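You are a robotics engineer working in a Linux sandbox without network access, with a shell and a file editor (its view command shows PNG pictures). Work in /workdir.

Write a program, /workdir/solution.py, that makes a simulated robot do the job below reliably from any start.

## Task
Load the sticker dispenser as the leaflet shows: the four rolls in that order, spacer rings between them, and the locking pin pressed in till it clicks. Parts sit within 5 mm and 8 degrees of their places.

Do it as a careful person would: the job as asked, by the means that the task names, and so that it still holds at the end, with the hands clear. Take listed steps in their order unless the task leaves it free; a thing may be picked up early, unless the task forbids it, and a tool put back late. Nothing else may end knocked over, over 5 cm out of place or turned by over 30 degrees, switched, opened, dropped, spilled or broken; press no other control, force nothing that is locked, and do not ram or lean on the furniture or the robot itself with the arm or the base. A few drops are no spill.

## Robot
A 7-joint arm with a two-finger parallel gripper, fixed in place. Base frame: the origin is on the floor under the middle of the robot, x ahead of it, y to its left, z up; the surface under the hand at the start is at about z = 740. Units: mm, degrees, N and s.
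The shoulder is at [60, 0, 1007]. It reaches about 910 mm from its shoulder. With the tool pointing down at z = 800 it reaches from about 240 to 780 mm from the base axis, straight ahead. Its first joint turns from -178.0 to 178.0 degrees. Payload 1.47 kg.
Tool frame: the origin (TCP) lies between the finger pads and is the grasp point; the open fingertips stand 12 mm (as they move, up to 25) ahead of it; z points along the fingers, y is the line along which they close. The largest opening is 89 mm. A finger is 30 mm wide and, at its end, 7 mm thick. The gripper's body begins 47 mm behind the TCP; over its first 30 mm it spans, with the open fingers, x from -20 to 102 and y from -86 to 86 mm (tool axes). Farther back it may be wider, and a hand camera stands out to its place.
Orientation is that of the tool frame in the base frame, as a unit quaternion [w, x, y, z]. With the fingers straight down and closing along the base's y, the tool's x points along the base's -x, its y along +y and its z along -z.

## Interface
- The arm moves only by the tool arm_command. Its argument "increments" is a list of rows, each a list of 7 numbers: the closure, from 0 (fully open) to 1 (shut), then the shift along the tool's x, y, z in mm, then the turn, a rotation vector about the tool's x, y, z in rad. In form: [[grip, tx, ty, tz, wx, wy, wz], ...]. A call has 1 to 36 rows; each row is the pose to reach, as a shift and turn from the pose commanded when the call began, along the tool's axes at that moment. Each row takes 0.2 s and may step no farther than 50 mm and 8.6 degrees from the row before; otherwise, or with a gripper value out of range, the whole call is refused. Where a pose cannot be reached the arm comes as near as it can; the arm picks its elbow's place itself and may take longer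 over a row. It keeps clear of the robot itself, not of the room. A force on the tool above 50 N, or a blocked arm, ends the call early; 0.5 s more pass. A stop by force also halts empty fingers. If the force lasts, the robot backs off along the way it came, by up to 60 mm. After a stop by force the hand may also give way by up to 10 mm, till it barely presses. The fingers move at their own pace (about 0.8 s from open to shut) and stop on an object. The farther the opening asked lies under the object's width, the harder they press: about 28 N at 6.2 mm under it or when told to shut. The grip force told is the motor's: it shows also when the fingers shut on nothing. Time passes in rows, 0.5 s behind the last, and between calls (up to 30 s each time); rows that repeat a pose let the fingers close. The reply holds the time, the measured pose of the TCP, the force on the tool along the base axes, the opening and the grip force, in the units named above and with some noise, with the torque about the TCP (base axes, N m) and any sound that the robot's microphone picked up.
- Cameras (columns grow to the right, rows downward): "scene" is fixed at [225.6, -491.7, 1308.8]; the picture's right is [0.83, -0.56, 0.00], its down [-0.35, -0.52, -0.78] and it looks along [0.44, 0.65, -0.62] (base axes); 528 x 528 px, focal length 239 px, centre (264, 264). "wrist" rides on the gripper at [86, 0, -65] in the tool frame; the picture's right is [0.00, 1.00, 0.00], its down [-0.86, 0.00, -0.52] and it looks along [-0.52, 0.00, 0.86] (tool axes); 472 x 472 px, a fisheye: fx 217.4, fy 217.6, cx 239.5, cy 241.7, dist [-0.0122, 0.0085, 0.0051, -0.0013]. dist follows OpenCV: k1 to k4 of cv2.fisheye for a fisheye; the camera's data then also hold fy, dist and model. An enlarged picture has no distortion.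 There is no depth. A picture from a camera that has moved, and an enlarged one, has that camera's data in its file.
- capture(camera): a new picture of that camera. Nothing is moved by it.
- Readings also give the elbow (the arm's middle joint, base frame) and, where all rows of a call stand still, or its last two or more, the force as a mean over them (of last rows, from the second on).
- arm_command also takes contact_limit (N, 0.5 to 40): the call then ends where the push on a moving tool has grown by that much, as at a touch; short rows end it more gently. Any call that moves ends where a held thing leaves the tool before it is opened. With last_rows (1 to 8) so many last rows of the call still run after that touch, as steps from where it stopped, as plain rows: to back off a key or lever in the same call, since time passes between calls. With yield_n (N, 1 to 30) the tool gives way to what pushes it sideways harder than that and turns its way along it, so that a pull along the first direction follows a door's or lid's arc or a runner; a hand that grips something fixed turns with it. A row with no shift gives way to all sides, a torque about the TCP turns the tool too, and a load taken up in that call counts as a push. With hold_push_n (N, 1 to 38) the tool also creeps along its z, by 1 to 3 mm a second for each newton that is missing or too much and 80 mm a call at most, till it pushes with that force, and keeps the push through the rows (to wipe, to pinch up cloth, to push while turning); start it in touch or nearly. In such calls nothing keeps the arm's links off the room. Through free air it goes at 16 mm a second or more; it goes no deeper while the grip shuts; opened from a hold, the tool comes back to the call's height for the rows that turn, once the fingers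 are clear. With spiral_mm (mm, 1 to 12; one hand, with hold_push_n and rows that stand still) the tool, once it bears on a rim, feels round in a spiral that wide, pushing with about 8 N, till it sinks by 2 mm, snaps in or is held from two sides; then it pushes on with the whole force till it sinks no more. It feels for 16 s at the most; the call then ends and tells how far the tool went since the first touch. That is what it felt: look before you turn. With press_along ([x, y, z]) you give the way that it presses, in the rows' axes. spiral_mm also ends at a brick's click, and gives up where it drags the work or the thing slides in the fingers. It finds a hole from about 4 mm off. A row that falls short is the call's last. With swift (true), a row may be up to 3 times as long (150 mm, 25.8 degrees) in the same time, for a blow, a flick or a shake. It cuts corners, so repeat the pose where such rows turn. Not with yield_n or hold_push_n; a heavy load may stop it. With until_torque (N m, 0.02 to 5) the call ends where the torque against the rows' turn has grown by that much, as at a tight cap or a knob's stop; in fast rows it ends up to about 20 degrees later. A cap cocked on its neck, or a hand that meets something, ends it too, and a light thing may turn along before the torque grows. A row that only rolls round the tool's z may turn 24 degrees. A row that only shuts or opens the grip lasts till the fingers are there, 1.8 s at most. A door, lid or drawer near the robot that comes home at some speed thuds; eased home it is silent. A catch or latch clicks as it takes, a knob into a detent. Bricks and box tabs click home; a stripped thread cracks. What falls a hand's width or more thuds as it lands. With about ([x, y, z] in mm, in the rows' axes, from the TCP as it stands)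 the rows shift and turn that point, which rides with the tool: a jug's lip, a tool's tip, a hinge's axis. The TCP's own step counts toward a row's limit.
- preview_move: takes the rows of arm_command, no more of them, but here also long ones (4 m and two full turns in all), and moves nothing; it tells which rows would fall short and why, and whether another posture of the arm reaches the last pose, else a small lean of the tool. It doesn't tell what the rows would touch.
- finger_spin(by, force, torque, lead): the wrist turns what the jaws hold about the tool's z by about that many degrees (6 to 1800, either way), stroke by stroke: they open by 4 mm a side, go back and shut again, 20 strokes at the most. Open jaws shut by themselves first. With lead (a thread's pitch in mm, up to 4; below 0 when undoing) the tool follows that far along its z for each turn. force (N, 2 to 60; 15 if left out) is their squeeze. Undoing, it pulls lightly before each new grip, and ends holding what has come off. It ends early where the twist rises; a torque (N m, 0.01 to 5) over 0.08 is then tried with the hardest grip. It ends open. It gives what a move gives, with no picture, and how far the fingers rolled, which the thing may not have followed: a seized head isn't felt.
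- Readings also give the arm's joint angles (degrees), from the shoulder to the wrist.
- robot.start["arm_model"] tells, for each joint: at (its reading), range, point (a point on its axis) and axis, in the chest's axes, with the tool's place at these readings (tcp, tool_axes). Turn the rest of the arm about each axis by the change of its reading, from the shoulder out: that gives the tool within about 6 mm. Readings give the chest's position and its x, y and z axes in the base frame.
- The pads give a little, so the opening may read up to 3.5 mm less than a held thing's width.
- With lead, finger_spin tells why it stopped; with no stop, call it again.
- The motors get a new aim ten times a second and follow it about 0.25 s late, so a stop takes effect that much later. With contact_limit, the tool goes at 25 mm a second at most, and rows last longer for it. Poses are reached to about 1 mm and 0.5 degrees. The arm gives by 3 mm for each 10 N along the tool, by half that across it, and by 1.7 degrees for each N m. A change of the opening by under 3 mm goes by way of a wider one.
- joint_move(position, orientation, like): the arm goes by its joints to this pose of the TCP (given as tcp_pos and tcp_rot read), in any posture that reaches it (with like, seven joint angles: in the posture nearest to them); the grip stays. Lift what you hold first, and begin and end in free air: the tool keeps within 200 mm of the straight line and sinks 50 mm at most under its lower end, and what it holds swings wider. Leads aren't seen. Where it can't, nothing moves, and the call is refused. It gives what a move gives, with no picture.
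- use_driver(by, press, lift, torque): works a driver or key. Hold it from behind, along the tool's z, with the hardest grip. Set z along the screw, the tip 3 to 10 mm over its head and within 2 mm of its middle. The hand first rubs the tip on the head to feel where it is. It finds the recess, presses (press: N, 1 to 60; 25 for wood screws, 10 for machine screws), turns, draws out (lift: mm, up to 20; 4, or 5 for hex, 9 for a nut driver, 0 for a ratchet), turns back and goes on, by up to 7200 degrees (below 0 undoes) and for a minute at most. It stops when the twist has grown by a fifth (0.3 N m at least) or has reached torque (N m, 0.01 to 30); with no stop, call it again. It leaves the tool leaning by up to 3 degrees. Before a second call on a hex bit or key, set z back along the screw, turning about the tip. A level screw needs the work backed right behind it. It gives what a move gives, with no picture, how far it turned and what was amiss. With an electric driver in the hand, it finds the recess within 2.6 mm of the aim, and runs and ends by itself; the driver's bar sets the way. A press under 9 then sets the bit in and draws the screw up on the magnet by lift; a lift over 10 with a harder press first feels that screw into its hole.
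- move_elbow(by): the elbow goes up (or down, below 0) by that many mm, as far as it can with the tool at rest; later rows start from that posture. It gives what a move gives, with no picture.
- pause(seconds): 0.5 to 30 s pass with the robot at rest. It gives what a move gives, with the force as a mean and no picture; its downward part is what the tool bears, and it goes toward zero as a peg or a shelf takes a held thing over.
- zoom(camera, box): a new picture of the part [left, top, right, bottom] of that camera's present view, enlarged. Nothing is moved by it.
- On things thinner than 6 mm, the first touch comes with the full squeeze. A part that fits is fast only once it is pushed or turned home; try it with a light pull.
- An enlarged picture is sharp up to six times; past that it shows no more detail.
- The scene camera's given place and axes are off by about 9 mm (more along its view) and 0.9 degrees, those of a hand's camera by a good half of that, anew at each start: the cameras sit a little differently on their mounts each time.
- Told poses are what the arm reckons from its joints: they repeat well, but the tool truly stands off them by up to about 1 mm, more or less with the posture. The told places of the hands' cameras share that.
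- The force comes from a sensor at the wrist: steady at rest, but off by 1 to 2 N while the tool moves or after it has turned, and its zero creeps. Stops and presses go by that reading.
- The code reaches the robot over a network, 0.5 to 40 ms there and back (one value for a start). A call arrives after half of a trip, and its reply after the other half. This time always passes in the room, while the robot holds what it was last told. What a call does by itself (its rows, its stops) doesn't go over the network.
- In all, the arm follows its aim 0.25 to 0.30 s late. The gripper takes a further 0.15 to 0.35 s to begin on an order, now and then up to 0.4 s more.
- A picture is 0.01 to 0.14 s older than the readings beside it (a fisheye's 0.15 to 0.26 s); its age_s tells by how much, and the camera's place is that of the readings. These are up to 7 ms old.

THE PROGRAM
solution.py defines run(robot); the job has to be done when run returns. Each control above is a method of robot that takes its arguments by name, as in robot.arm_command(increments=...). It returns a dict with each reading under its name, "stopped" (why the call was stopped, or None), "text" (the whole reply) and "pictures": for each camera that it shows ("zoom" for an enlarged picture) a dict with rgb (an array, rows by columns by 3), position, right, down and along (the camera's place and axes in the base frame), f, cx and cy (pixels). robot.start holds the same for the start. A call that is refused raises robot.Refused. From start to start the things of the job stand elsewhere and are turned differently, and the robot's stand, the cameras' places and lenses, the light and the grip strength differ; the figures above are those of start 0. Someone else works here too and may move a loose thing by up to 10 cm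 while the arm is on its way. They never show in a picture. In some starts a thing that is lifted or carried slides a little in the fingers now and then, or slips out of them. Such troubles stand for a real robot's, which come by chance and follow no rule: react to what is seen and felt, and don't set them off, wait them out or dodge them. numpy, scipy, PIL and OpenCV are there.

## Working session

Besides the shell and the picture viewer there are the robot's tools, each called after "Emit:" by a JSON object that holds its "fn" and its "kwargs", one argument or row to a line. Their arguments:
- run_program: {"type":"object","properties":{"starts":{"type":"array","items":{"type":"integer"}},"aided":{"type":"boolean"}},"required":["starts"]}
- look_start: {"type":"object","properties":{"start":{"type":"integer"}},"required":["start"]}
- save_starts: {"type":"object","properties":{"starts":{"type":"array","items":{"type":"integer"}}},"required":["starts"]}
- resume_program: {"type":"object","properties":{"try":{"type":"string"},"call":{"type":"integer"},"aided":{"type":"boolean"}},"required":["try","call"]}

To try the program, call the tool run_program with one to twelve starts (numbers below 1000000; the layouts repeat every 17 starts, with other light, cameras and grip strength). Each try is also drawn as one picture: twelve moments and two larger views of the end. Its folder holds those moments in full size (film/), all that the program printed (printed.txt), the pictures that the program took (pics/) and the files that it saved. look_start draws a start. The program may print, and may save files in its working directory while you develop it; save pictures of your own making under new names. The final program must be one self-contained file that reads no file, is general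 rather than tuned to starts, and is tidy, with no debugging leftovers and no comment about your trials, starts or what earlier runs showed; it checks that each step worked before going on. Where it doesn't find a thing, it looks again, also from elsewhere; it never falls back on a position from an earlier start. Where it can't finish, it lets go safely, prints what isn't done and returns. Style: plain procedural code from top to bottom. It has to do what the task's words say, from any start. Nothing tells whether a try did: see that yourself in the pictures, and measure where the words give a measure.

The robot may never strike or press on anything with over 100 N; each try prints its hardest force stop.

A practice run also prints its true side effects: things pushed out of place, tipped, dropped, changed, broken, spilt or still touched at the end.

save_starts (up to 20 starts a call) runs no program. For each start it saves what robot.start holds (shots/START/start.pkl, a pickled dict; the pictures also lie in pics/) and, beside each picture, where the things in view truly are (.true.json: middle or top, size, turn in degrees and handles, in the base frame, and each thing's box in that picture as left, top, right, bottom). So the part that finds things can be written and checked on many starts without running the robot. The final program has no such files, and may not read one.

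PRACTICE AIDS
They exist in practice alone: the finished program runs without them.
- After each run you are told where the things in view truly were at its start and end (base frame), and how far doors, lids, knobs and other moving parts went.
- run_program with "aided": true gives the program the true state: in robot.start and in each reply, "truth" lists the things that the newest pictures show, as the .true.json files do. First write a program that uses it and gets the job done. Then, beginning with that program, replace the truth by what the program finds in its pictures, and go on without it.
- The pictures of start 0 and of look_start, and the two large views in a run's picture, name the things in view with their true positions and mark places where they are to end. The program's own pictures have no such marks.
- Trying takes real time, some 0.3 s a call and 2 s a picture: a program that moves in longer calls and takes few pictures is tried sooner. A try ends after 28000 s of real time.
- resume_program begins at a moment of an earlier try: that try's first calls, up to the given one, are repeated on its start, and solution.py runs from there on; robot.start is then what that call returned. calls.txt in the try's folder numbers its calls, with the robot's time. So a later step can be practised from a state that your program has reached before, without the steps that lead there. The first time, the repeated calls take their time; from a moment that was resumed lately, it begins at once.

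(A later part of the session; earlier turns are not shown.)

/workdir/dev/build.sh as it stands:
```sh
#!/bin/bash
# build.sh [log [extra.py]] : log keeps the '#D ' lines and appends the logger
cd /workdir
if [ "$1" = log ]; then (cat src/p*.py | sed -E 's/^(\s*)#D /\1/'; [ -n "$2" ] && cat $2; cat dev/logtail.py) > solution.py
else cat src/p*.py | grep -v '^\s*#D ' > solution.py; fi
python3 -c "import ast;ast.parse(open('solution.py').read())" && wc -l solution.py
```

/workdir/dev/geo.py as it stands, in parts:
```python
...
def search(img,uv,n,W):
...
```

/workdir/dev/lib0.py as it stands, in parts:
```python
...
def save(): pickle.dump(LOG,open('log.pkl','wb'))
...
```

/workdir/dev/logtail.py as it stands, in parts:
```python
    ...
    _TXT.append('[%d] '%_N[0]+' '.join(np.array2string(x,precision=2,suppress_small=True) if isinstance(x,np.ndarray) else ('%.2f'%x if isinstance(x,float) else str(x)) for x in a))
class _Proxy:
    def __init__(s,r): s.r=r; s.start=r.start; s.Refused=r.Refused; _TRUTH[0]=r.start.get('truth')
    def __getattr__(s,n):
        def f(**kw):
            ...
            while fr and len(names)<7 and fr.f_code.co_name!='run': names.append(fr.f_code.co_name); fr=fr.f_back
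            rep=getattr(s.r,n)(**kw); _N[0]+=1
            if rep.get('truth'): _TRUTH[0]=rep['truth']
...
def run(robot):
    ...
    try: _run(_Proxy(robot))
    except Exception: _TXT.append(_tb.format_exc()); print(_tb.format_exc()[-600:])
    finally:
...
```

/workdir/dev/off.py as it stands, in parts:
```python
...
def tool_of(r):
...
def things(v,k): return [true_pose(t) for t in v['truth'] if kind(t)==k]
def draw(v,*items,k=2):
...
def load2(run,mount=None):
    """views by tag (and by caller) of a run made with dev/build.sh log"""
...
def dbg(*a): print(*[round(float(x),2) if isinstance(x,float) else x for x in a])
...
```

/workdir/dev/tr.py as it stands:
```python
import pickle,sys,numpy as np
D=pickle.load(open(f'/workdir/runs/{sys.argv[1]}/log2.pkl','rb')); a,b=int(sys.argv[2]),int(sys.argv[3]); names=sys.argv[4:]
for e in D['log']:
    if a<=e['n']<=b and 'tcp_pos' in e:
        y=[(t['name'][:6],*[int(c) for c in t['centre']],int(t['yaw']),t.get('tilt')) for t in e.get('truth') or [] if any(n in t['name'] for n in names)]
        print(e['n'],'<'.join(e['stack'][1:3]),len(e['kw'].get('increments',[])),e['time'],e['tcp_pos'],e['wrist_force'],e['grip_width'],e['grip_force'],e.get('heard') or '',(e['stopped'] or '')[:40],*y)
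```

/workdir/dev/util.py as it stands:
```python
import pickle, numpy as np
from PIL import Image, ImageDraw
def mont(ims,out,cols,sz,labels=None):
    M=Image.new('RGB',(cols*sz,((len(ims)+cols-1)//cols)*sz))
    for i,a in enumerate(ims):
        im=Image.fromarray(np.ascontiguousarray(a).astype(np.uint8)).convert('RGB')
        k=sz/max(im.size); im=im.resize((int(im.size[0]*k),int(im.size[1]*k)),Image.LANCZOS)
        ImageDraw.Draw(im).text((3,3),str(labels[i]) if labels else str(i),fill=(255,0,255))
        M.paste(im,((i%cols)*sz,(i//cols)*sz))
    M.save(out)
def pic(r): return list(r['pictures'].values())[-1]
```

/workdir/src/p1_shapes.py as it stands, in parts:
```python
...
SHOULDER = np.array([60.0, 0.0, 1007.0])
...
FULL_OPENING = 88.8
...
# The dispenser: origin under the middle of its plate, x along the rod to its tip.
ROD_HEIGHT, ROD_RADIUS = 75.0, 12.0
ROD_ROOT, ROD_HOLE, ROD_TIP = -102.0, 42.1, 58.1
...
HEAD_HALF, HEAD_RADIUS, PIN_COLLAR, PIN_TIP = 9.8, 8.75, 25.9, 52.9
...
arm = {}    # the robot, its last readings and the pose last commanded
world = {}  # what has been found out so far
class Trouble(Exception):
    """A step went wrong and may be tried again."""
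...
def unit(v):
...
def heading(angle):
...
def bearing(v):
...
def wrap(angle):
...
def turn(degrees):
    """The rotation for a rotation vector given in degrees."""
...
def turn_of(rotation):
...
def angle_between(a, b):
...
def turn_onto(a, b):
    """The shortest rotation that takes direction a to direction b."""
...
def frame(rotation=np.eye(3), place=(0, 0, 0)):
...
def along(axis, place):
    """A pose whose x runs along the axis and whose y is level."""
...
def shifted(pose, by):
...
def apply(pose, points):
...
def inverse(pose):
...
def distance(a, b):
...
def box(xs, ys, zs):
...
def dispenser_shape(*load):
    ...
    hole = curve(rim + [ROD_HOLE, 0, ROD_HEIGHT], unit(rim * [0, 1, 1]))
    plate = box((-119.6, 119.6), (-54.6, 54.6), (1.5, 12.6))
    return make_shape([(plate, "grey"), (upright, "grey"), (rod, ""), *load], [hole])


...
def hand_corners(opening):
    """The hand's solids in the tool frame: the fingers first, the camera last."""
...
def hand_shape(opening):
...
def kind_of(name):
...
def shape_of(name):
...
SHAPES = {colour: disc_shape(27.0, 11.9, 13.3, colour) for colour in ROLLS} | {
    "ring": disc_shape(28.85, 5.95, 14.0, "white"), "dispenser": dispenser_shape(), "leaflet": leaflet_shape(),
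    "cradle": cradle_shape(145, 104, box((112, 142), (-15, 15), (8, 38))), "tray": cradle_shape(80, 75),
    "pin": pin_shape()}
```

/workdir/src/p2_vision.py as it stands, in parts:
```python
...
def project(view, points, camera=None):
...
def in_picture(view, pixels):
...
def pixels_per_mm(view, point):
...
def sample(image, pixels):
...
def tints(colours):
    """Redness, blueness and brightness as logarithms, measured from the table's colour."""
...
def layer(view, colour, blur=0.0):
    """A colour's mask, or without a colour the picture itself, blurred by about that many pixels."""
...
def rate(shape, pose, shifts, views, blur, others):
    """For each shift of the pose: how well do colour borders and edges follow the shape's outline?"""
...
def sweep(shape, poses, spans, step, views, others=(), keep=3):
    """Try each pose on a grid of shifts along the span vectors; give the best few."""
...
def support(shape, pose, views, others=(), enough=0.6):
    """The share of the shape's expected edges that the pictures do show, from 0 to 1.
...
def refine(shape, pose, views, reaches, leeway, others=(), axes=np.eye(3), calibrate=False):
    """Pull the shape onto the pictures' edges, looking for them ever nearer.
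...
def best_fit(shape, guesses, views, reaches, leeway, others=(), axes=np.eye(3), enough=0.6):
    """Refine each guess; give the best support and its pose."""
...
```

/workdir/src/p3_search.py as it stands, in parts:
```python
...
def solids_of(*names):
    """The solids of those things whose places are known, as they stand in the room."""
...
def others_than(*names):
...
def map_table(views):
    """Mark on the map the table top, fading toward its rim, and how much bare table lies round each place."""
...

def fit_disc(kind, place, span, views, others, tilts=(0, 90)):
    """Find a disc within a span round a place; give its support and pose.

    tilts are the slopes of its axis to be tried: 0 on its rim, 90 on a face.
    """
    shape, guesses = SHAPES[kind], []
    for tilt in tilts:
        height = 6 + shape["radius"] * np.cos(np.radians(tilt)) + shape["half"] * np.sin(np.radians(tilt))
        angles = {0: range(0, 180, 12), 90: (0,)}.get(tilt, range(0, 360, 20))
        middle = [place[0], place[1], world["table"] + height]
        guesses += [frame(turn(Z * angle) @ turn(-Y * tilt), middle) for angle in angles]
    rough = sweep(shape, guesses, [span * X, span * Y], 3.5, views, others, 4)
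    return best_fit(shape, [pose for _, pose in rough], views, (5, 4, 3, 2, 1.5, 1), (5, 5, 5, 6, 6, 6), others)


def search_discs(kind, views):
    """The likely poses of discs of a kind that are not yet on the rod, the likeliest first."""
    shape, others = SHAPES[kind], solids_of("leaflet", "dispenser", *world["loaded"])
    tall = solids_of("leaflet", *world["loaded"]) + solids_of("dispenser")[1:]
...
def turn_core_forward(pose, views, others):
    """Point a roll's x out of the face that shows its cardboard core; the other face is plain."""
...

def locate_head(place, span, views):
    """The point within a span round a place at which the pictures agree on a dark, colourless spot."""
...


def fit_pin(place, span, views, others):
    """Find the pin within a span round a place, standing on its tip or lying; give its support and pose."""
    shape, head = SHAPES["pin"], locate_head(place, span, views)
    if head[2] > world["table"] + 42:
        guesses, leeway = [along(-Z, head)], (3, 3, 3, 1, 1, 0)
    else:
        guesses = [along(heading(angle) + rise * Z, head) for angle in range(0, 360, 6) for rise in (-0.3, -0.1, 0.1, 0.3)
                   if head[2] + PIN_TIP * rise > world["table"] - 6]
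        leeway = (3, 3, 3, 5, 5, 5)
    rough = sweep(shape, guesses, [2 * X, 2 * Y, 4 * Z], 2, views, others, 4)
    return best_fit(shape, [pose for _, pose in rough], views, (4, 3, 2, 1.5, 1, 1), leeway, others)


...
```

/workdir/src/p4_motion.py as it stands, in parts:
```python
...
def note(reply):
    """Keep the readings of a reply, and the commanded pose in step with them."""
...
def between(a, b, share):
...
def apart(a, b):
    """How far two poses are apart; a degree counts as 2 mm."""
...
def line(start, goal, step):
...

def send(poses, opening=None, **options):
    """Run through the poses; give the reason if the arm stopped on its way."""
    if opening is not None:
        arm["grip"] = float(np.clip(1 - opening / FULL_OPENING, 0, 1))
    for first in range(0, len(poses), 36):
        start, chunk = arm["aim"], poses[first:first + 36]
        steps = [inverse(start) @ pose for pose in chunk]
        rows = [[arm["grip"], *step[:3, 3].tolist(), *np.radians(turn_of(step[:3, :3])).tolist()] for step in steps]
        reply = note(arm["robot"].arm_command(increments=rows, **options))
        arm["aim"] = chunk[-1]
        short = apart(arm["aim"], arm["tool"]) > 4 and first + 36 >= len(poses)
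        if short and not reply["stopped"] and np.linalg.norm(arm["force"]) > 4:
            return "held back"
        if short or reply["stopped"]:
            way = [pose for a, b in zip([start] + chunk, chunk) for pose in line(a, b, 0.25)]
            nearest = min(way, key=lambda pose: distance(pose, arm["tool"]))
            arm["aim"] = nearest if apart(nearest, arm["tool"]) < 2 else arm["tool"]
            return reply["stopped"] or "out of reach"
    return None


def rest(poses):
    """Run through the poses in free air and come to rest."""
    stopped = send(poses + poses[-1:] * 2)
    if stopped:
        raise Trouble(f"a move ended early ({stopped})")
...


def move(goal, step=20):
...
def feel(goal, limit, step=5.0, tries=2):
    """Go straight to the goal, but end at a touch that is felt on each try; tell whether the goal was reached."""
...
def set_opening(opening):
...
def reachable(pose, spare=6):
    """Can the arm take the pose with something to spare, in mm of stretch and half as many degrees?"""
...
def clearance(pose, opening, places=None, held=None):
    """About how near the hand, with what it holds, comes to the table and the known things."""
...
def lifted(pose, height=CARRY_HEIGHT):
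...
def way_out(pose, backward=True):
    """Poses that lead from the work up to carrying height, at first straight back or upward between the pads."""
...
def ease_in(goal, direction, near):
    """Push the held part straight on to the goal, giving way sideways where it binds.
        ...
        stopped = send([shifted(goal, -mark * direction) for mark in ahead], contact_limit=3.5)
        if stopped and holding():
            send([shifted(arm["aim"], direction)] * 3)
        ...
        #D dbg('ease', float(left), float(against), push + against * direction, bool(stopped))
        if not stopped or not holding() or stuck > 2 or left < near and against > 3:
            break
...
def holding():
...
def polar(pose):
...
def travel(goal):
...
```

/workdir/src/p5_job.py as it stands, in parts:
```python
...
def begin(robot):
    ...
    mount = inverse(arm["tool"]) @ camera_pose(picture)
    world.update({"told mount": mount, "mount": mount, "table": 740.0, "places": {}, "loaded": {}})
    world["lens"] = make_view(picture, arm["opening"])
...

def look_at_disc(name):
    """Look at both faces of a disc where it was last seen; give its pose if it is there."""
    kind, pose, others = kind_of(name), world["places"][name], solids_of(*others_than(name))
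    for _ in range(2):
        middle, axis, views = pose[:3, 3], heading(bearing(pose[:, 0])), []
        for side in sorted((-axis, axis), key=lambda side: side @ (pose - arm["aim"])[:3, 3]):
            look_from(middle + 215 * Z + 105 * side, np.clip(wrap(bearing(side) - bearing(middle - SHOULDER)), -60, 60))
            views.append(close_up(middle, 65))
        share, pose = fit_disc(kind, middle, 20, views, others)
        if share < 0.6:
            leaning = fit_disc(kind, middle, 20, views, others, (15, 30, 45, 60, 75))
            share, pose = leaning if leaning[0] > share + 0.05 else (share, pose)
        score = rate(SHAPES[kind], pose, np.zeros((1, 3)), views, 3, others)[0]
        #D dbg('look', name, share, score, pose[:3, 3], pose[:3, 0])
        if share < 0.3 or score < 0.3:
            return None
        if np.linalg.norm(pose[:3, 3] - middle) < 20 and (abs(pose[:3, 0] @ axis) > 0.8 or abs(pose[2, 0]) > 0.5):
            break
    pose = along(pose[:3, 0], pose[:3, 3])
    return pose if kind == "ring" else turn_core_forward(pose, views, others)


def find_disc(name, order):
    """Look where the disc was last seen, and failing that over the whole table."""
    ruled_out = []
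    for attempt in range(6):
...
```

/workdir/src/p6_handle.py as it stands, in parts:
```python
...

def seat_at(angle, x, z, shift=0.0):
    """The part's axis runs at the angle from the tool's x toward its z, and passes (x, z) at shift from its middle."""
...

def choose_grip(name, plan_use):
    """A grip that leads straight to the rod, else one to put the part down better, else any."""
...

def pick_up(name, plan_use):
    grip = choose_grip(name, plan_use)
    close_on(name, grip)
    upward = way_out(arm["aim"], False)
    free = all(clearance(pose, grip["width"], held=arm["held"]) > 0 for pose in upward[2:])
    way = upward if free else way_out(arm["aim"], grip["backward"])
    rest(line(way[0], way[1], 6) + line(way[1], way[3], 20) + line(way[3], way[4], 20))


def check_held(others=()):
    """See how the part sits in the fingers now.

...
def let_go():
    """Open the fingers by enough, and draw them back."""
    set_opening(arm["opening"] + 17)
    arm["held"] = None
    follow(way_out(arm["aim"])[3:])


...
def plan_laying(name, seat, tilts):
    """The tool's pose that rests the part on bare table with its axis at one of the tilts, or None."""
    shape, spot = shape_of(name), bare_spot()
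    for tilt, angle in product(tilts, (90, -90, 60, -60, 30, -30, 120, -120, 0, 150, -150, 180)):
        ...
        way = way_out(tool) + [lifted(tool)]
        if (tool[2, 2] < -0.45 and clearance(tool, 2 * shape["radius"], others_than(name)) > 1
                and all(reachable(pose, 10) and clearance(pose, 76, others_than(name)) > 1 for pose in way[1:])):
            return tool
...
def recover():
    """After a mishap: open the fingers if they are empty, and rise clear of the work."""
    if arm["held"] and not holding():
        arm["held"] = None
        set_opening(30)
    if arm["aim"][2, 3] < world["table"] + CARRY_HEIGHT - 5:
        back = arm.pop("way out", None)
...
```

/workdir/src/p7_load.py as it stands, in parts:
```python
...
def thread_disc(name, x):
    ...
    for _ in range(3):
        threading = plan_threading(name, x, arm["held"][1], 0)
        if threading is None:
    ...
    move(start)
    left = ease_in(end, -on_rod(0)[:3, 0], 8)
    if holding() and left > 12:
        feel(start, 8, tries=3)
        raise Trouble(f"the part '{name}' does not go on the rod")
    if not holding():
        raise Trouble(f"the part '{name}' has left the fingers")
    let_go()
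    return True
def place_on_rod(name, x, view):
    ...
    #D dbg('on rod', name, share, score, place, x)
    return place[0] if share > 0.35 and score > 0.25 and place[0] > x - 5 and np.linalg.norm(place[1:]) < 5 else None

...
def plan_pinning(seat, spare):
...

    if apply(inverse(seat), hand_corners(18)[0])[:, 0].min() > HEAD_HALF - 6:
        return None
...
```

```bash
cd /workdir && python3 dev/tr.py 017_start48 1 200 pin | awk '{print $1,$2,$4,$5,$6,$7,$8,$9,$10,substr($0,index($0,"(\x27"))}' | grep lockin | cut -c1-220 | awk 'NR==1||substr($0,index($0,"("))!=p{print l; print} {p=substr($0,index($0,"(")); l=$0}' | head -20; grep -h "on rod" runs/01[67]*/mylog.txt | grep ring | awk '{printf "%.2f/%.2f ", $6,$7}'; echo;  grep -h "on rod" runs/01[67]*/mylog.txt | grep -v ring | awk '{printf "%.2f/%.2f ", $5,$6}'; ls runs/017_start48/pics | grep png | awk -F_ '$1>262 && $1<276'
```

```text
1 0 [139.9, -452.8, 1060.0] [-0.6, 0.7, -0.3] 88.8 ('lockin', 105, -768, 782, -108, 3)
38 <genexpr><feel 83.5 [153.5, -669.8, 776.2] [-0.3, 0.1, -0.2] ('lockin', 105, -768, 782, -108, 3)
40 set_opening<close_on 85.5 [153.8, -669.3, 776.5] [0.0, 0.3, -0.2] ('lockin', 106, -768, 782, -108, 3)
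99 <genexpr><feel 187.6 [225.7, -573.0, 779.6] [-0.2, 0.2, -0.2] ('lockin', 106, -768, 782, -108, 3)
101 set_opening<close_on 189.6 [225.6, -573.0, 779.8] [-0.2, -0.1, 0.0] ('lockin', 106, -769, 782, -109, 4)
157 <genexpr><feel 296.6 [118.3, -717.7, 784.6] [0.5, -0.6, 0.1] ('lockin', 106, -769, 782, -109, 4)
159 set_opening<close_on 298.4 [118.4, -717.6, 784.1] [0.5, -0.1, -0.2] ('lockin', 128, -785, 751, -128, 94)
0.98/0.79 0.99/0.79 0.99/0.80 0.96/0.69 0.94/0.77 0.96/0.80 0.98/0.68 0.96/0.61 0.91/0.59 1.00/0.62 0.34/0.18 0.38/0.27 0.96/0.55 0.91/0.54 0.93/0.53 0.94/0.63 0.95/0.61 0.98/0.65 1.00/0.86 0.97/0.85 0.97/0.85 
0.89/0.77 0.85/0.82 0.90/0.93 0.82/0.82 0.90/0.53 0.75/0.70 0.81/0.90 0.73/0.79 0.22/0.15 0.22/0.15 0.28/0.13 0.17/0.16 0.22/0.13 0.16/0.15 0.22/0.13 0.29/0.17 0.16/0.14 0.17/0.12 0.24/0.17 0.25/0.11 0.78/0.76 0.82/0.81 0.90/0.91 0.80/0.82 0.92/0.82 0.88/0.85 0.91/0.81 0.87/0.85 0.87/0.93 0.88/0.84 0.75/0.75 0.88/0.81 0.86/0.92 0.87/0.82 0.94/0.78 0.90/0.83 0.94/0.94 0.81/0.83 263_zoom.png
266_wrist.png
268_wrist.png
270_wrist.png
272_wrist.png
275_wrist.png
```

```bash
cd /workdir && cat > /tmp/a.py <<'E'
exec(open('/workdir/dev/off.py').read())
V=load2('017_start48'); ims=[]
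for v in V['all']:
    if v['n'] in (263,265,268,272):
        e=v['e']; world['mount']=e['mount']; P=e['places']
        ims.append(cv2.resize(draw(v,('cradle',P['cradle'])),(480,480)))
        print(P['cradle'][:3,3],bearing(P['cradle'][:,0]), [ (t['name'],t['centre'],t['yaw']) for t in v['truth'] if 'cradle' in t['name'] or 'pin' in t['name']])
Image.fromarray(np.hstack(ims)).save('/tmp/m.png')
E
python3 /tmp/a.py
```

```text
[ 157.1  -664.67  740.77] -126.28551912387753 [('locking pin', [128.0, -785.0, 751.0], -128.0), ('roll cradle', [158.0, -664.0, 759.0], -127.0)]
[ 157.1  -664.67  740.77] -126.28551912387753 [('locking pin', [128.0, -785.0, 751.0], -128.0), ('roll cradle', [158.0, -664.0, 759.0], -127.0)]
[ 157.1  -664.67  740.77] -126.28551912387753 [('locking pin', [128.0, -785.0, 751.0], -128.0), ('roll cradle', [158.0, -664.0, 759.0], -127.0)]
[ 157.1  -664.67  740.77] -126.28551912387753 [('locking pin', [128.0, -785.0, 751.0], -128.0), ('roll cradle', [158.0, -664.0, 759.0], -127.0)]
```

View /tmp/m.png

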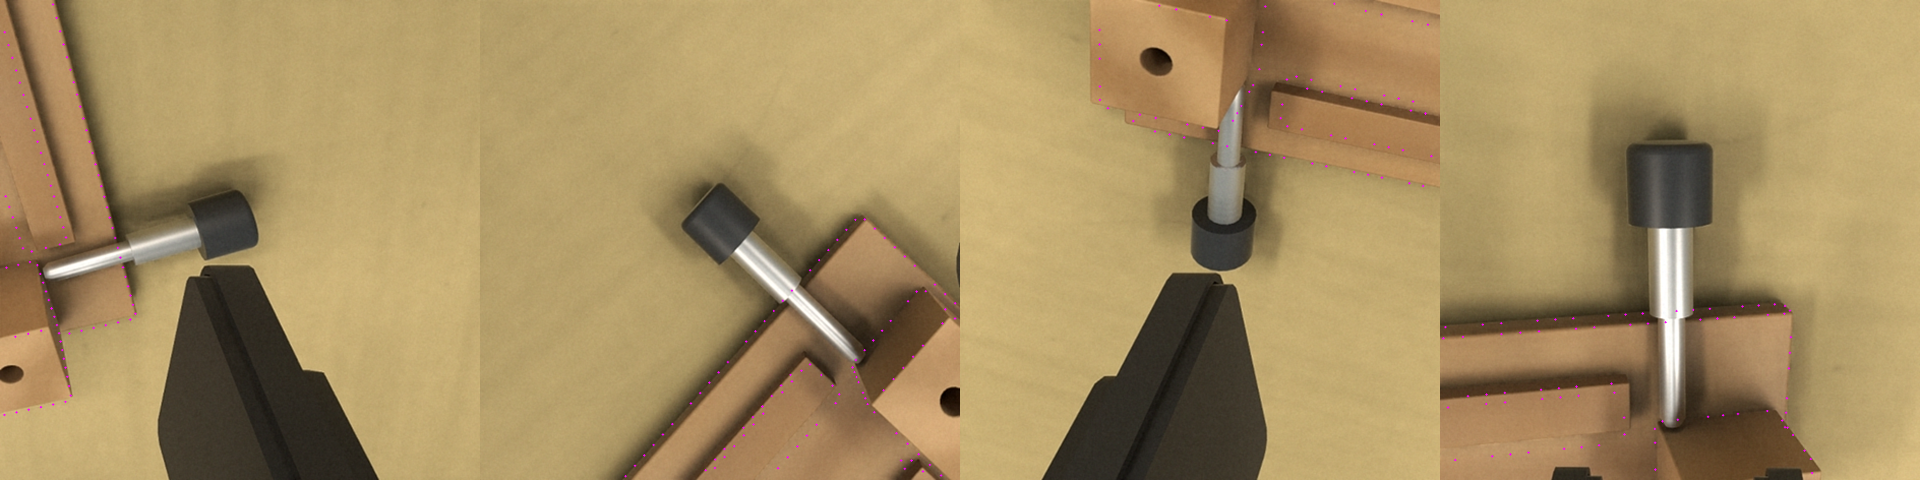

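```bash
cd /workdir
cat > /tmp/a.py <<'E'
exec(open('/workdir/dev/off.py').read())
V=load2('017_start43'); ims=[]; vs=[v for v in V['all'] if v['n'] in (55,57)]
e=vs[0]['e']; world['mount']=e['mount']; world['places']=dict(e['places']); oth=solids_of(*others_than('blue'))
tp=things(vs[0],'blue')[0]; print(tp[:3,3],tp[:3,0])
f=refine(SHAPES['blue'],tp,vs,(3,2,1),(3,3,3,3,3,3),oth); print('from truth',support(SHAPES['blue'],f,vs,oth),f[:3,3],f[:3,0])
s,p=fit_disc('blue',world['places']['blue'][:3,3],20,vs,oth); print(s,p[:3,3],p[:3,0])
for v in vs: ims+= [cv2.resize(draw(v,('blue',p,oth)),(480,480)), cv2.resize(np.dstack([layer(v,'blue')*255]*3).astype(np.uint8),(480,480))]
Image.fromarray(np.hstack(ims)).save('/tmp/m.png')
E
python3 /tmp/a.py
```

```text
[ 491. -445.  780.] [ 0.87 -0.5   0.  ]
from truth 0.679334288293665 [ 491.65 -443.99  779.74] [ 0.87 -0.5   0.02]
0.316452681630229 [ 487.   -450.81  770.32] [0.65 0.76 0.05]
```

View /tmp/m.png

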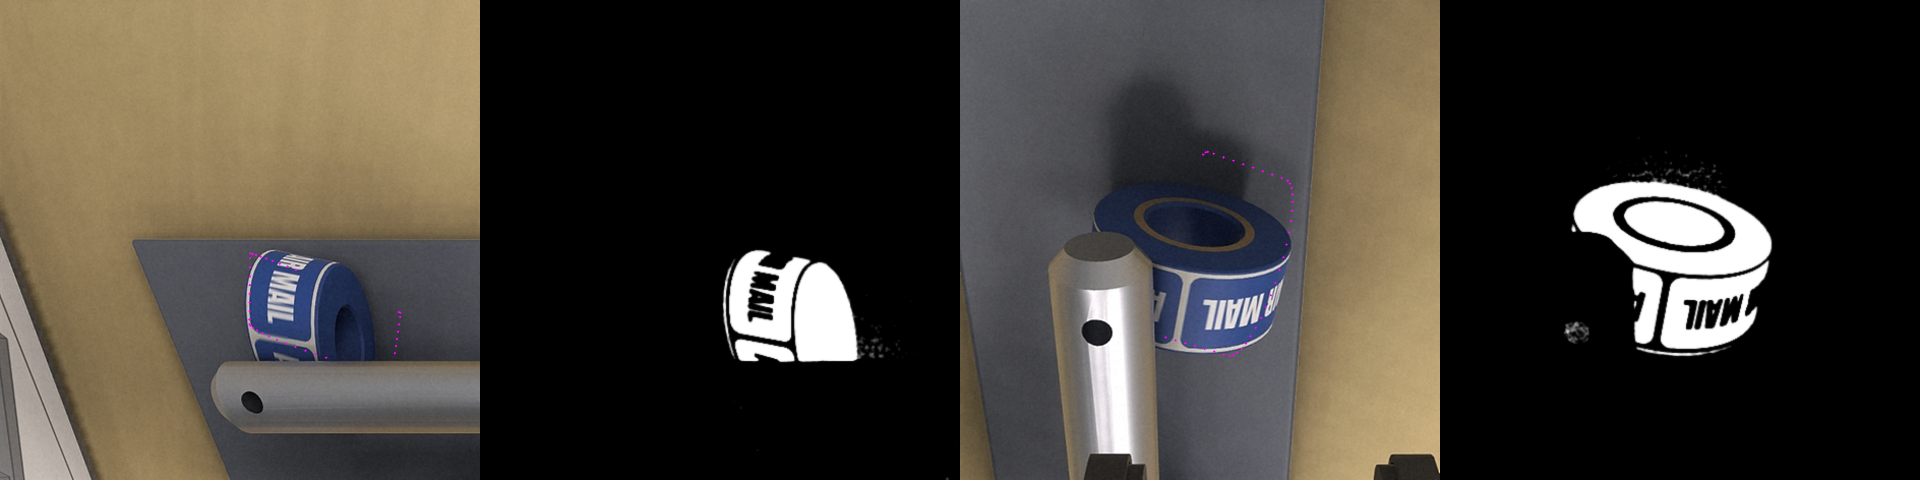

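```bash
cd /workdir && cat > dev/ed.py <<'E'
def sub(f,a,b):
    f='/workdir/src/'+f; s=open(f).read(); assert s.count(a)==1,(f,a,s.count(a)); open(f,'w').write(s.replace(a,b))
def fn(f,name,new):
    """replace a top-level function"""
    import re
    f='/workdir/src/'+f; s=open(f).read(); a=s.index('def %s('%name); m=re.search(r'\n\n\n(?=\S)',s[a:])
    b=a+m.start() if m else len(s.rstrip('\n'))
    open(f,'w').write(s[:a]+new.strip('\n')+s[b:] if new else s[:a]+s[b+3:])
E
python3 - <<'E'
exec(open('/workdir/dev/ed.py').read())
sub('p1_shapes.py','ROD_HEIGHT, ROD_RADIUS = 75.0, 12.0','PLATE = np.array([119.6, 54.6, 12.6])  # half its length, half its width, its height\nROD_HEIGHT, ROD_RADIUS = 75.0, 12.0')
sub('p1_shapes.py','plate = box((-119.6, 119.6), (-54.6, 54.6), (1.5, 12.6))','plate = box((-1, 1), (-1, 1), (0.12, 1)) * PLATE')
fn('p3_search.py','fit_disc','''
def fit_disc(kind, place, span, views, others, tilts=(0, 90)):
    """Find a disc within a span round a place, on the table, a cradle or the plate; give its support and pose.

    tilts are the slopes of its axis to be tried: 0 on its rim, 90 on a face.
    """
    beside_plate = (abs(apply(inverse(world["places"]["dispenser"]), place)) - PLATE)[:2].max()
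    grounds = [5] * (beside_plate > -span) + [PLATE[2]] * (beside_plate < span)
    shape, rough = SHAPES[kind], []
    for ground, tilt in product(grounds, tilts):
        height = ground + shape["radius"] * np.cos(np.radians(tilt)) + shape["half"] * np.sin(np.radians(tilt))
        angles = {0: range(0, 180, 12), 90: (0,)}.get(tilt, range(0, 360, 20))
        middle = [place[0], place[1], world["table"] + height]
        guesses = [frame(turn(Z * angle) @ turn(-Y * tilt), middle) for angle in angles]
        rough += sweep(shape, guesses, [span * X, span * Y], 3.5, views, others, 2 if tilt else 3)
    guesses = [pose for _, pose in sorted(rough, key=lambda entry: -entry[0])[:7]]
    return best_fit(shape, guesses, views, (5, 4, 3, 2, 1.5, 1), (5, 5, 5, 6, 6, 6), others)
''')
sub('p3_search.py','[5] * (beside_plate > -span) + [PLATE[2]] * (beside_plate < span)','[5] * int(beside_plate > -span) + [PLATE[2]] * int(beside_plate < span)')
fn('p3_search.py','locate_head','''
def locate_head(place, span, heights, views):
    """The point within a span round a place at which the pictures agree on a dark, colourless spot."""
    ticks, votes = np.arange(-span, span + 1, span / 20), []
    points = box(place[0] + ticks, place[1] + ticks, [0]) + np.outer(world["table"] + heights, Z)[:, None]
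    for view in views:
        scale, pixels = pixels_per_mm(view, place), project(view, points)
        dark = -tints(view["image"])[2].astype(np.float32)
        spot = cv2.GaussianBlur(dark, (0, 0), 6 * scale) - cv2.GaussianBlur(dark, (0, 0), 16 * scale)
        votes.append(sample(spot * layer(view, "steel", 6 * scale), pixels) * in_picture(view, pixels))
    agreed = np.sqrt(np.clip(votes, 0, None)).sum(0)
    return points[np.unravel_index(agreed.argmax(), agreed.shape)]
''')
fn('p3_search.py','fit_pin','''
def fit_pin(place, span, views, others):
    """Find the pin within a span round a place, standing on its tip or lying; give its support and pose."""
    high, low = (locate_head(place, span, heights, views) for heights in (np.arange(46, 70, 2), np.arange(8, 34, 2)))
    lying = [along(heading(angle) + rise * Z, low) for angle in range(0, 360, 6) for rise in (-0.3, -0.1, 0.1, 0.3)
             if low[2] + PIN_TIP * rise > world["table"] - 6]
    fits = []
    for guesses, leeway in ([along(-Z, high)], (3, 3, 3, 1, 1, 0)), (lying, (3, 3, 3, 5, 5, 5)):
        rough = sweep(SHAPES["pin"], guesses, [2 * X, 2 * Y, 4 * Z], 2, views, others, 4)
        fits.append(best_fit(SHAPES["pin"], [pose for _, pose in rough], views, (4, 3, 2, 1.5, 1, 1), leeway, others))
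    return max(fits, key=lambda fit: fit[0])
''')
fn('p4_motion.py','send','''
def send(poses, opening=None, **options):
    """Run through the poses; give the reason if the arm did not get to the last."""
    if opening is not None:
        arm["grip"] = float(np.clip(1 - opening / FULL_OPENING, 0, 1))
    for first in range(0, len(poses), 36):
        start, chunk = arm["aim"], poses[first:first + 36]
        steps = [inverse(start) @ pose for pose in chunk]
        rows = [[arm["grip"], *step[:3, 3].tolist(), *np.radians(turn_of(step[:3, :3])).tolist()] for step in steps]
        stopped = note(arm["robot"].arm_command(increments=rows, **options))["stopped"]
        arm["aim"] = chunk[-1]
        short = apart(arm["aim"], arm["tool"]) > 4 and first + 36 >= len(poses)
        if stopped or short and np.linalg.norm(arm["force"]) < 4:
            way = [pose for a, b in zip([start] + chunk, chunk) for pose in line(a, b, 0.25)]
            nearest = min(way, key=lambda pose: distance(pose, arm["tool"]))
            arm["aim"] = nearest if apart(nearest, arm["tool"]) < 2 else arm["tool"]
        if arm["held"] and (arm["opening"] < arm["least opening"] or "left the tool" in str(stopped)):
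            name, arm["held"] = arm["held"][0], None
            raise Trouble(f"the part '{name}' has slipped out of the fingers")
        if stopped or short:
            return stopped or "the arm fell short"
    return None
''')
fn('p4_motion.py','holding','')
sub('p4_motion.py','if stopped and holding():','if stopped:')
sub('p4_motion.py','if not stopped or not holding() or stuck','if not stopped or stuck')
fn('p5_job.py','look_at_disc','''
def look_at_disc(name):
    """Look at both faces of a disc where it was last seen, and in doubt from more sides; give its pose if it is there."""
    kind, pose, others = kind_of(name), world["places"][name], solids_of(*others_than(name))
    views, axis = [], heading(bearing(pose[:, 0]))
    for attempt in range(3):
        middle = pose[:3, 3]
        for side in sorted((-axis, axis), key=lambda side: side @ (pose - arm["aim"])[:3, 3]):
            look_from(middle + 215 * Z + 105 * side, np.clip(wrap(bearing(side) - bearing(middle - SHOULDER)), -60, 60))
            views.append(close_up(middle, 65))
        share, pose = fit_disc(kind, middle, 20, views, others)
        if share < 0.65:
            leaning = fit_disc(kind, middle, 20, views, others, (15, 30, 45, 60, 75))
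            share, pose = leaning if leaning[0] > share + 0.05 else (share, pose)
        score = rate(SHAPES[kind], pose, np.zeros((1, 3)), views, 3, others)[0]
        #D dbg('look', name, share, score, pose[:3, 3], pose[:3, 0])
        if share < 0.25 or score < 0.25:
            return None
        faces_seen = abs(pose[:3, 0] @ axis) > 0.8 or abs(pose[2, 0]) > 0.5 or kind == "ring" or attempt
        if share > 0.6 - 0.07 * attempt and np.linalg.norm(pose[:3, 3] - middle) < 20 and faces_seen:
            pose = along(pose[:3, 0], pose[:3, 3])
            return pose if kind == "ring" else turn_core_forward(pose, views, others)
        axis = turn(Z * 90 / (attempt + 1)) @ axis
    return None
''')
sub('p5_job.py','"places": {}, "loaded": {}})','"places": {}, "loaded": {}, "failed grips": []})')
s=open('/workdir/src/p6_handle.py').read()
a=s.index('def seat_at'); b=s.index('def choose_grip')
s=s[:a]+'''def seat_at(angle, x, z, shift=0.0, askew=0.0):
    """The part's axis runs at the angle from the tool's x toward its z, and passes (x, z) at shift from its middle.

    askew turns the axis out of the pads' plane; at 90 the pads close on a disc's faces.
    """
    rotation = turn(-Y * angle) @ turn(Z * askew) @ turn(X * (180 if abs(wrap(angle)) < 90 else 0))
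    return frame(rotation, (x, 0, z)) @ frame(place=-shift * X)


def is_square(seat):
    return abs(seat[1, 0]) < 0.15


def width_of(name, seat):
    """How wide the part is where it comes between the pads."""
    x, y, z = apply(seat, shape_of(name)["points"]).T
    return 2 * abs(y[(abs(x) < 16) & (z < 26)]).max()


def working_seats(name):
    """Seats from which a part can go straight to the rod, each with its cost.

    A disc's leading face stands clear of the fingers, so that it can be pushed up to its neighbour.
    """
    if name != "pin":
        return [(depth + 0.7 * abs(pitch) + 9 * (side == 0), seat_at(side + pitch, 0, depth, 16.5 - shape_of(name)["half"]))
                for side, pitch, depth in product((0, 180), (0, 6, -6, 12, 18, 24, 30), (2, 6, 10))]
    upright = [(depth + pitch, seat_at(90 + pitch, 0, depth)) for pitch in (0, 10, 20, 30) for depth in (8, 13)]
    points = (0, 12), (-4, 15), (0, 19), (-7, 18), (-7, 20), (-3, 21), (6, 20), (-10, 15)
    return upright + [(30 + z - x / 2 + 1.2 * abs(angle - 42), seat_at(angle, x, z))
                      for angle in (42, 32, 52, 20, 0) for x, z in points]


def other_seats(name):
    """Seats that serve to fetch a part from where it lies awkwardly, each with its cost."""
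    if name != "pin":
        across = [(z - x / 2, seat_at(angle, x, z)) for angle in range(-215, 145, 15)
                  for x, z in ((0, 4), (0, 11), (-6, 10), (-10, 10), (-11, 13), (-11, 15), (0, 17))]
        return across + [(z / 2 + abs(x) + abs(off), seat_at(0, x, z, askew=side + off))
                         for side, off, x, z in product((90, -90), (0, 25, -25), (0, 10, -10), (20, 32))]
    holds = [(0, 0, 0), (4, -10, 0), (8, 28, 0), (10, 36, 0), (12, 43, 0), (16, 50, 0)]
    holds += [(abs(askew) / 2, 0, askew) for askew in (25, -25, 45, -45, 65, -65)]
    return [(cost + z, seat_at(angle, x, z, shift, askew)) for cost, shift, askew in holds
            for angle in (0, 20, -20, 35, -35, 180, 200, 160, 215, 145) for x, z in ((0, 15), (0, 19), (0, 21), (-6, 20))]


def plan_exit(name, seat, grasp, obstacles):
    """The shifts that take a gripped part into the open, if need be first out from under something; or None."""
    width = width_of(name, seat)
    least = min(1, clearance(grasp, width, obstacles, (name, seat))) - 0.7
    directions = [-grasp[:3, 2]] + [heading(angle) for angle in range(0, 360, 30)]
    detours = [[rise * Z, rise * Z + length * direction, 55 * Z + length * direction]
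               for rise, length, direction in product((30, 3), (20, 45, 75, 110), directions)]
    for shifts in [[55 * Z]] + detours:
        way = [shifted(grasp, shift) for shift in shifts]
        poses = (pose for a, b in zip([grasp] + way, way + [lifted(way[-1])]) for pose in line(a, b, 10))
        if all(reachable(pose, 0) and clearance(pose, width, obstacles, (name, seat)) > least
               and clearance(pose, width, obstacles) > 0.5 for pose in poses):
            return shifts
    return None


def plan_grip(name, seats, serves, obstacles, spare):
    """The plainest free grip on a part whose seat serves for what comes next, or None."""
    shape, pose = shape_of(name), world["places"][name]
    ends = [pose] + ([pose @ frame(turn(Z * 180))] if kind_of(name) == "ring" else [])
    rolled = [end @ frame(turn(X * roll)) for end in ends for roll in range(0, 360, 6)]
    outward, choices, served = unit((pose[:3, 3] - SHOULDER) * [1, 1, 0]), [], {}
    for (k, (cost, seat)), part in product(enumerate(seats), rolled):
        grasp = part @ inverse(seat)
        lean, skew = np.degrees([np.arccos(np.clip(-grasp[2, 2], -1, 1)), abs(grasp[2, 1])])
        if lean < 62 and skew < 20:
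            choices.append((cost + lean / 2 + skew - grasp[:3, 0] @ outward, k, part, grasp))
    standing = name != "pin" and abs(pose[2, 0]) < 0.2
    floor = pose[2, 3] - shape["radius"] + 6.2 if standing else world["table"] + 1.2
    widths = [width_of(name, seat) for _, seat in seats]
    for play, (_, k, part, grasp) in product((17, 7), sorted(choices, key=lambda choice: choice[0])):
        seat, width = seats[k][1], widths[k]
        if (served.get(k) is False or apply(grasp, hand_shape(round(width))["points"])[:, 2].min() < floor
                or not reachable(grasp, spare) or any(apart(grasp, failed) < 20 for failed in world["failed grips"])
                or min(clearance(grasp, opening, obstacles) for opening in (width, width + play)) < 1.2):
            continue
        for backward in True, False:
            if all(reachable(at, spare) and clearance(at, width + play, obstacles) > least
                   for at, least in zip(way_out(grasp, backward)[1:], (1.5, 3, 6, 10))):
                served[k] = served.get(k) or serves(seat) is not None
                shifts = served[k] and plan_exit(name, seat, grasp, obstacles)
                if shifts:
                    #D dbg('grip', name, k, seat[:3, 0], seat[:3, 3], width, play, backward, spare, float(angle_between(grasp[:3, 2], -Z)), shifts[-1])
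                    return {"part": part, "seat": seat, "opening": width + play, "backward": backward, "exit": shifts}
                break
    return None


'''+s[b:]
open('/workdir/src/p6_handle.py','w').write(s)
fn('p6_handle.py','close_on','''
def give_up_grip(name, grip, why):
    """Leave the part where it is, and remember not to try the same grip again."""
    arm["held"] = None
    world["places"][name] = grip["part"]
    world["failed grips"].append(grip["part"] @ inverse(grip["seat"]))
    set_opening(grip["opening"])
    raise Trouble(f"{why} the part '{name}'")


def close_on(name, grip):
    """Bring the fingers round a part, looking again on the way, and close them."""
    pose, hand, width = grip["part"], inverse(grip["seat"]), width_of(name, grip["seat"])
    way = way_out(pose @ hand, grip["backward"])
    travel(way[-1])
    set_opening(grip["opening"])
    move(way[-2], 30)
    pose = refit_part(name, pose, 8)
    way = way_out(pose @ hand, grip["backward"])
    move(between(way[0], way[-2], 0.9))
    arm["way out"] = way[-2]
    if not feel(way[0], 4):
        give_up_grip(name, grip, "something is in the fingers' way to")
    seen = refit_part(name, pose, 6)
    if distance(seen, pose) > 2:
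        feel(seen @ hand, 4, 2)
    set_opening(0)
    arm["least opening"] = width - 4.5 if is_square(grip["seat"]) else 2
    if not arm["least opening"] < arm["opening"] < width + 2.5:
        give_up_grip(name, grip, "the fingers did not close well on")
    arm["held"] = name, grip["seat"]
    arm["sliding axes"] = turn_onto(Z, -arm["tool"][2, :3] * [1, 0, 1])
    del world["places"][name]
''')
fn('p6_handle.py','pick_up','''
def pick_up(name, plan_use):
    grip = choose_grip(name, plan_use)
    close_on(name, grip)
    grasp = arm["aim"]
    if not all(feel(shifted(grasp, shift), 3.5) for shift in grip["exit"]):
        feel(grasp, 3.5)
        give_up_grip(name, grip, "something holds back")
    del arm["way out"]
    move(lifted(arm["aim"]))
''')
sub('p6_handle.py','''    set_opening(arm["opening"] + 17)
    arm["held"] = None
''','''    arm["held"] = None
    set_opening(arm["opening"] + 17)
''')
sub('p6_handle.py','''clearance(tool, 2 * shape["radius"], others_than(name)) > 1
                and all(reachable(pose, 10) and clearance(pose, 76, others_than(name)) > 1 for pose in way[1:])):''','''clearance(tool, width, others_than(name)) > 1
                and all(reachable(pose, 10) and clearance(pose, width + 17, others_than(name)) > 1 for pose in way[1:])):''')
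sub('p6_handle.py','shape, spot = shape_of(name), bare_spot()','shape, spot, width = shape_of(name), bare_spot(), width_of(name, seat)')
sub('p6_handle.py','''    if arm["held"] and not holding():
        arm["held"] = None
        set_opening(30)
''','''    if not arm["held"] and arm["grip"] == 1:
        set_opening(arm["opening"] + 25)
''')
s=open('/workdir/src/p7_load.py').read()
s=s.replace('''    left = ease_in(end, -on_rod(0)[:3, 0], 8)
    if holding() and left > 12:
''','''    if ease_in(end, -on_rod(0)[:3, 0], 8) > 12:
''').replace('''    if not holding():
        raise Trouble(f"the part '{name}' has left the fingers")
''','').replace('''        if not holding():
            raise Trouble("the pin has left the fingers")
''','').replace('holding()','arm["held"]').replace('share > 0.35 and score > 0.25','share > 0.55 and score > 0.38')
s=s.replace('''    if apply(inverse(seat), hand_corners(18)[0])[:, 0].min() > HEAD_HALF - 6:''','''    if not is_square(seat) or apply(inverse(seat), hand_corners(18)[0])[:, 0].min() > HEAD_HALF - 6:''')
open('/workdir/src/p7_load.py','w').write(s)
E
cat > /tmp/a.py <<'E'
import re,time
exec(open('/workdir/dev/off.py').read())
for f in sorted(glob.glob('/workdir/src/p*.py')): exec(compile(re.sub(r'(?m)^(\s*)#D ',r'\1',open(f).read()),f,'exec'))
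def setup(run,n):
    V=load2(run); e=[e for e in world['log'] if e['n']==n][0]; world['mount']=e['mount']; world['places']=dict(e['places']); world['loaded']={}; world['failed grips']=[]
    map_table(V['survey'][:5]); arm['aim']=tool_of([x for x in world['log'] if x['n']<=n and 'tcp_pos' in x][-1]); return V
V=setup('017_start43',55); vs=[v for v in V['all'] if v['n'] in (55,57)]
t=time.time(); s,p=fit_disc('blue',world['places']['blue'][:3,3],20,vs,solids_of(*others_than('blue'))); print(s,p[:3,3],p[:3,0],time.time()-t)
world['places']['blue']=along(p[:3,0],p[:3,3])
t=time.time(); choose_grip('blue',lambda seat,spare: plan_threading('blue',-89.5,seat,spare)); print(time.time()-t)
V=setup('017_start48',269); t=time.time(); choose_grip('pin',plan_pinning); print(time.time()-t)
vs=[v for v in V['all'] if v['n'] in (244,246,248)]; s,p=fit_pin(np.array([146,-808,770.]),45,vs,solids_of(*others_than('pin'))); print(s,p[:3,3],p[:3,0])
E
python3 /tmp/a.py
```

```text
0.6993968662890522 [ 491.23 -443.86  778.63] [-0.87  0.5  -0.02] 0.2814159393310547
grip blue 168 [0. 1. 0.] [ 0.  0. 20.] 23.8 17 True 2 30.01 [-38.97 -22.5   55.  ]
3.997589349746704
grip pin 195 [-0.82  0.   -0.57] [29.22  0.   44.66] 5.94 17 True 2 22.45 [17.32 10.   55.  ]
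5.441434621810913
0.6474643 [ 144.97 -799.36  748.44] [-0.8   0.59  0.04]
```

```bash
cd /workdir && python3 - <<'E'
exec(open('/workdir/dev/ed.py').read())
sub('p6_handle.py','(8, 28, 0), (10, 36, 0), (12, 43, 0), (16, 50, 0)]','(18, 28, 0), (22, 36, 0), (40, 43, 0), (45, 50, 0)]')
s=open('dev/logtail.py').read()
s=s.replace("            rep=getattr(s.r,n)(**kw)","            if n=='arm_command' and '_inject' in globals(): kw=_inject(kw)\n            rep=getattr(s.r,n)(**kw)")
s=s.replace("class _Proxy:","_print=print\ndef print(*a):\n    dbg('PRINT',*a)\n    if '_inject' not in globals(): _print(*a)\nclass _Proxy:")
s=s.replace("print(_tb.format_exc()[-600:])","_print(_tb.format_exc()[-600:])")
open('dev/logtail.py','w').write(s)
E
cat > dev/inject.py <<'E'


# ---- practice only: let go of each part once, at a random moment
_I={'rows':0,'at':None,'done':set(),'rng':None}
def _inject(kw):
    name=_TAG[0]
    if not arm.get('held') or name in _I['done'] or arm['grip']!=1: return kw
    if _I['at'] is None: _I.update(at=int(_I['rng'].integers(3,58)),rows=0)
    rows=[list(r) for r in kw['increments']]; k=_I['at']-_I['rows']; _I['rows']+=len(rows)
    if k>=len(rows): return kw
    k=min(k,26); rows=(rows[:k+3]+[list(rows[:k+3][-1]) for _ in range(10)])[:k+10]
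    for r in rows[k:k+4]: r[0]=float(np.clip(1-(arm['opening']+7)/FULL_OPENING,0,1))
    _I['done'].add(name); dbg('DROP',name,_I['at']); _I['at']=None
    start=arm['aim']; last=rows[-1]; _I['aim']=start@frame(Rotation.from_rotvec(last[4:]).as_matrix(),last[1:4])
    return {'increments':rows}
def run(robot):
    begin(robot); _I['rng']=np.random.default_rng(int(robot.start['pictures']['wrist']['rgb'].sum())); res=[]
    unfold(survey_pose(-80 if polar(arm["aim"])[0] < -20 else 40))
    order=get_bearings(); x=ROD_ROOT
    for name in order+['pin']:
        _TAG[0]=name; n=_N[0]; w=12. if 'ring' in name else 25.; world['failed grips'].clear()
        try:
            load_pin() if name=='pin' else load_disc(name,x+w/2,order)
            x+=w; res.append('%s %d'%(name,_N[0]-n))
        except Lost as e:
            dbg('LOST',e); res.append('%s LOST'%name); world['at the rod']=None; stand_down()
        dbg('END',name)
    _print(', '.join(res)); stand_down()
E
dev/build.sh log dev/inject.py
```

```text
1706 solution.py
```

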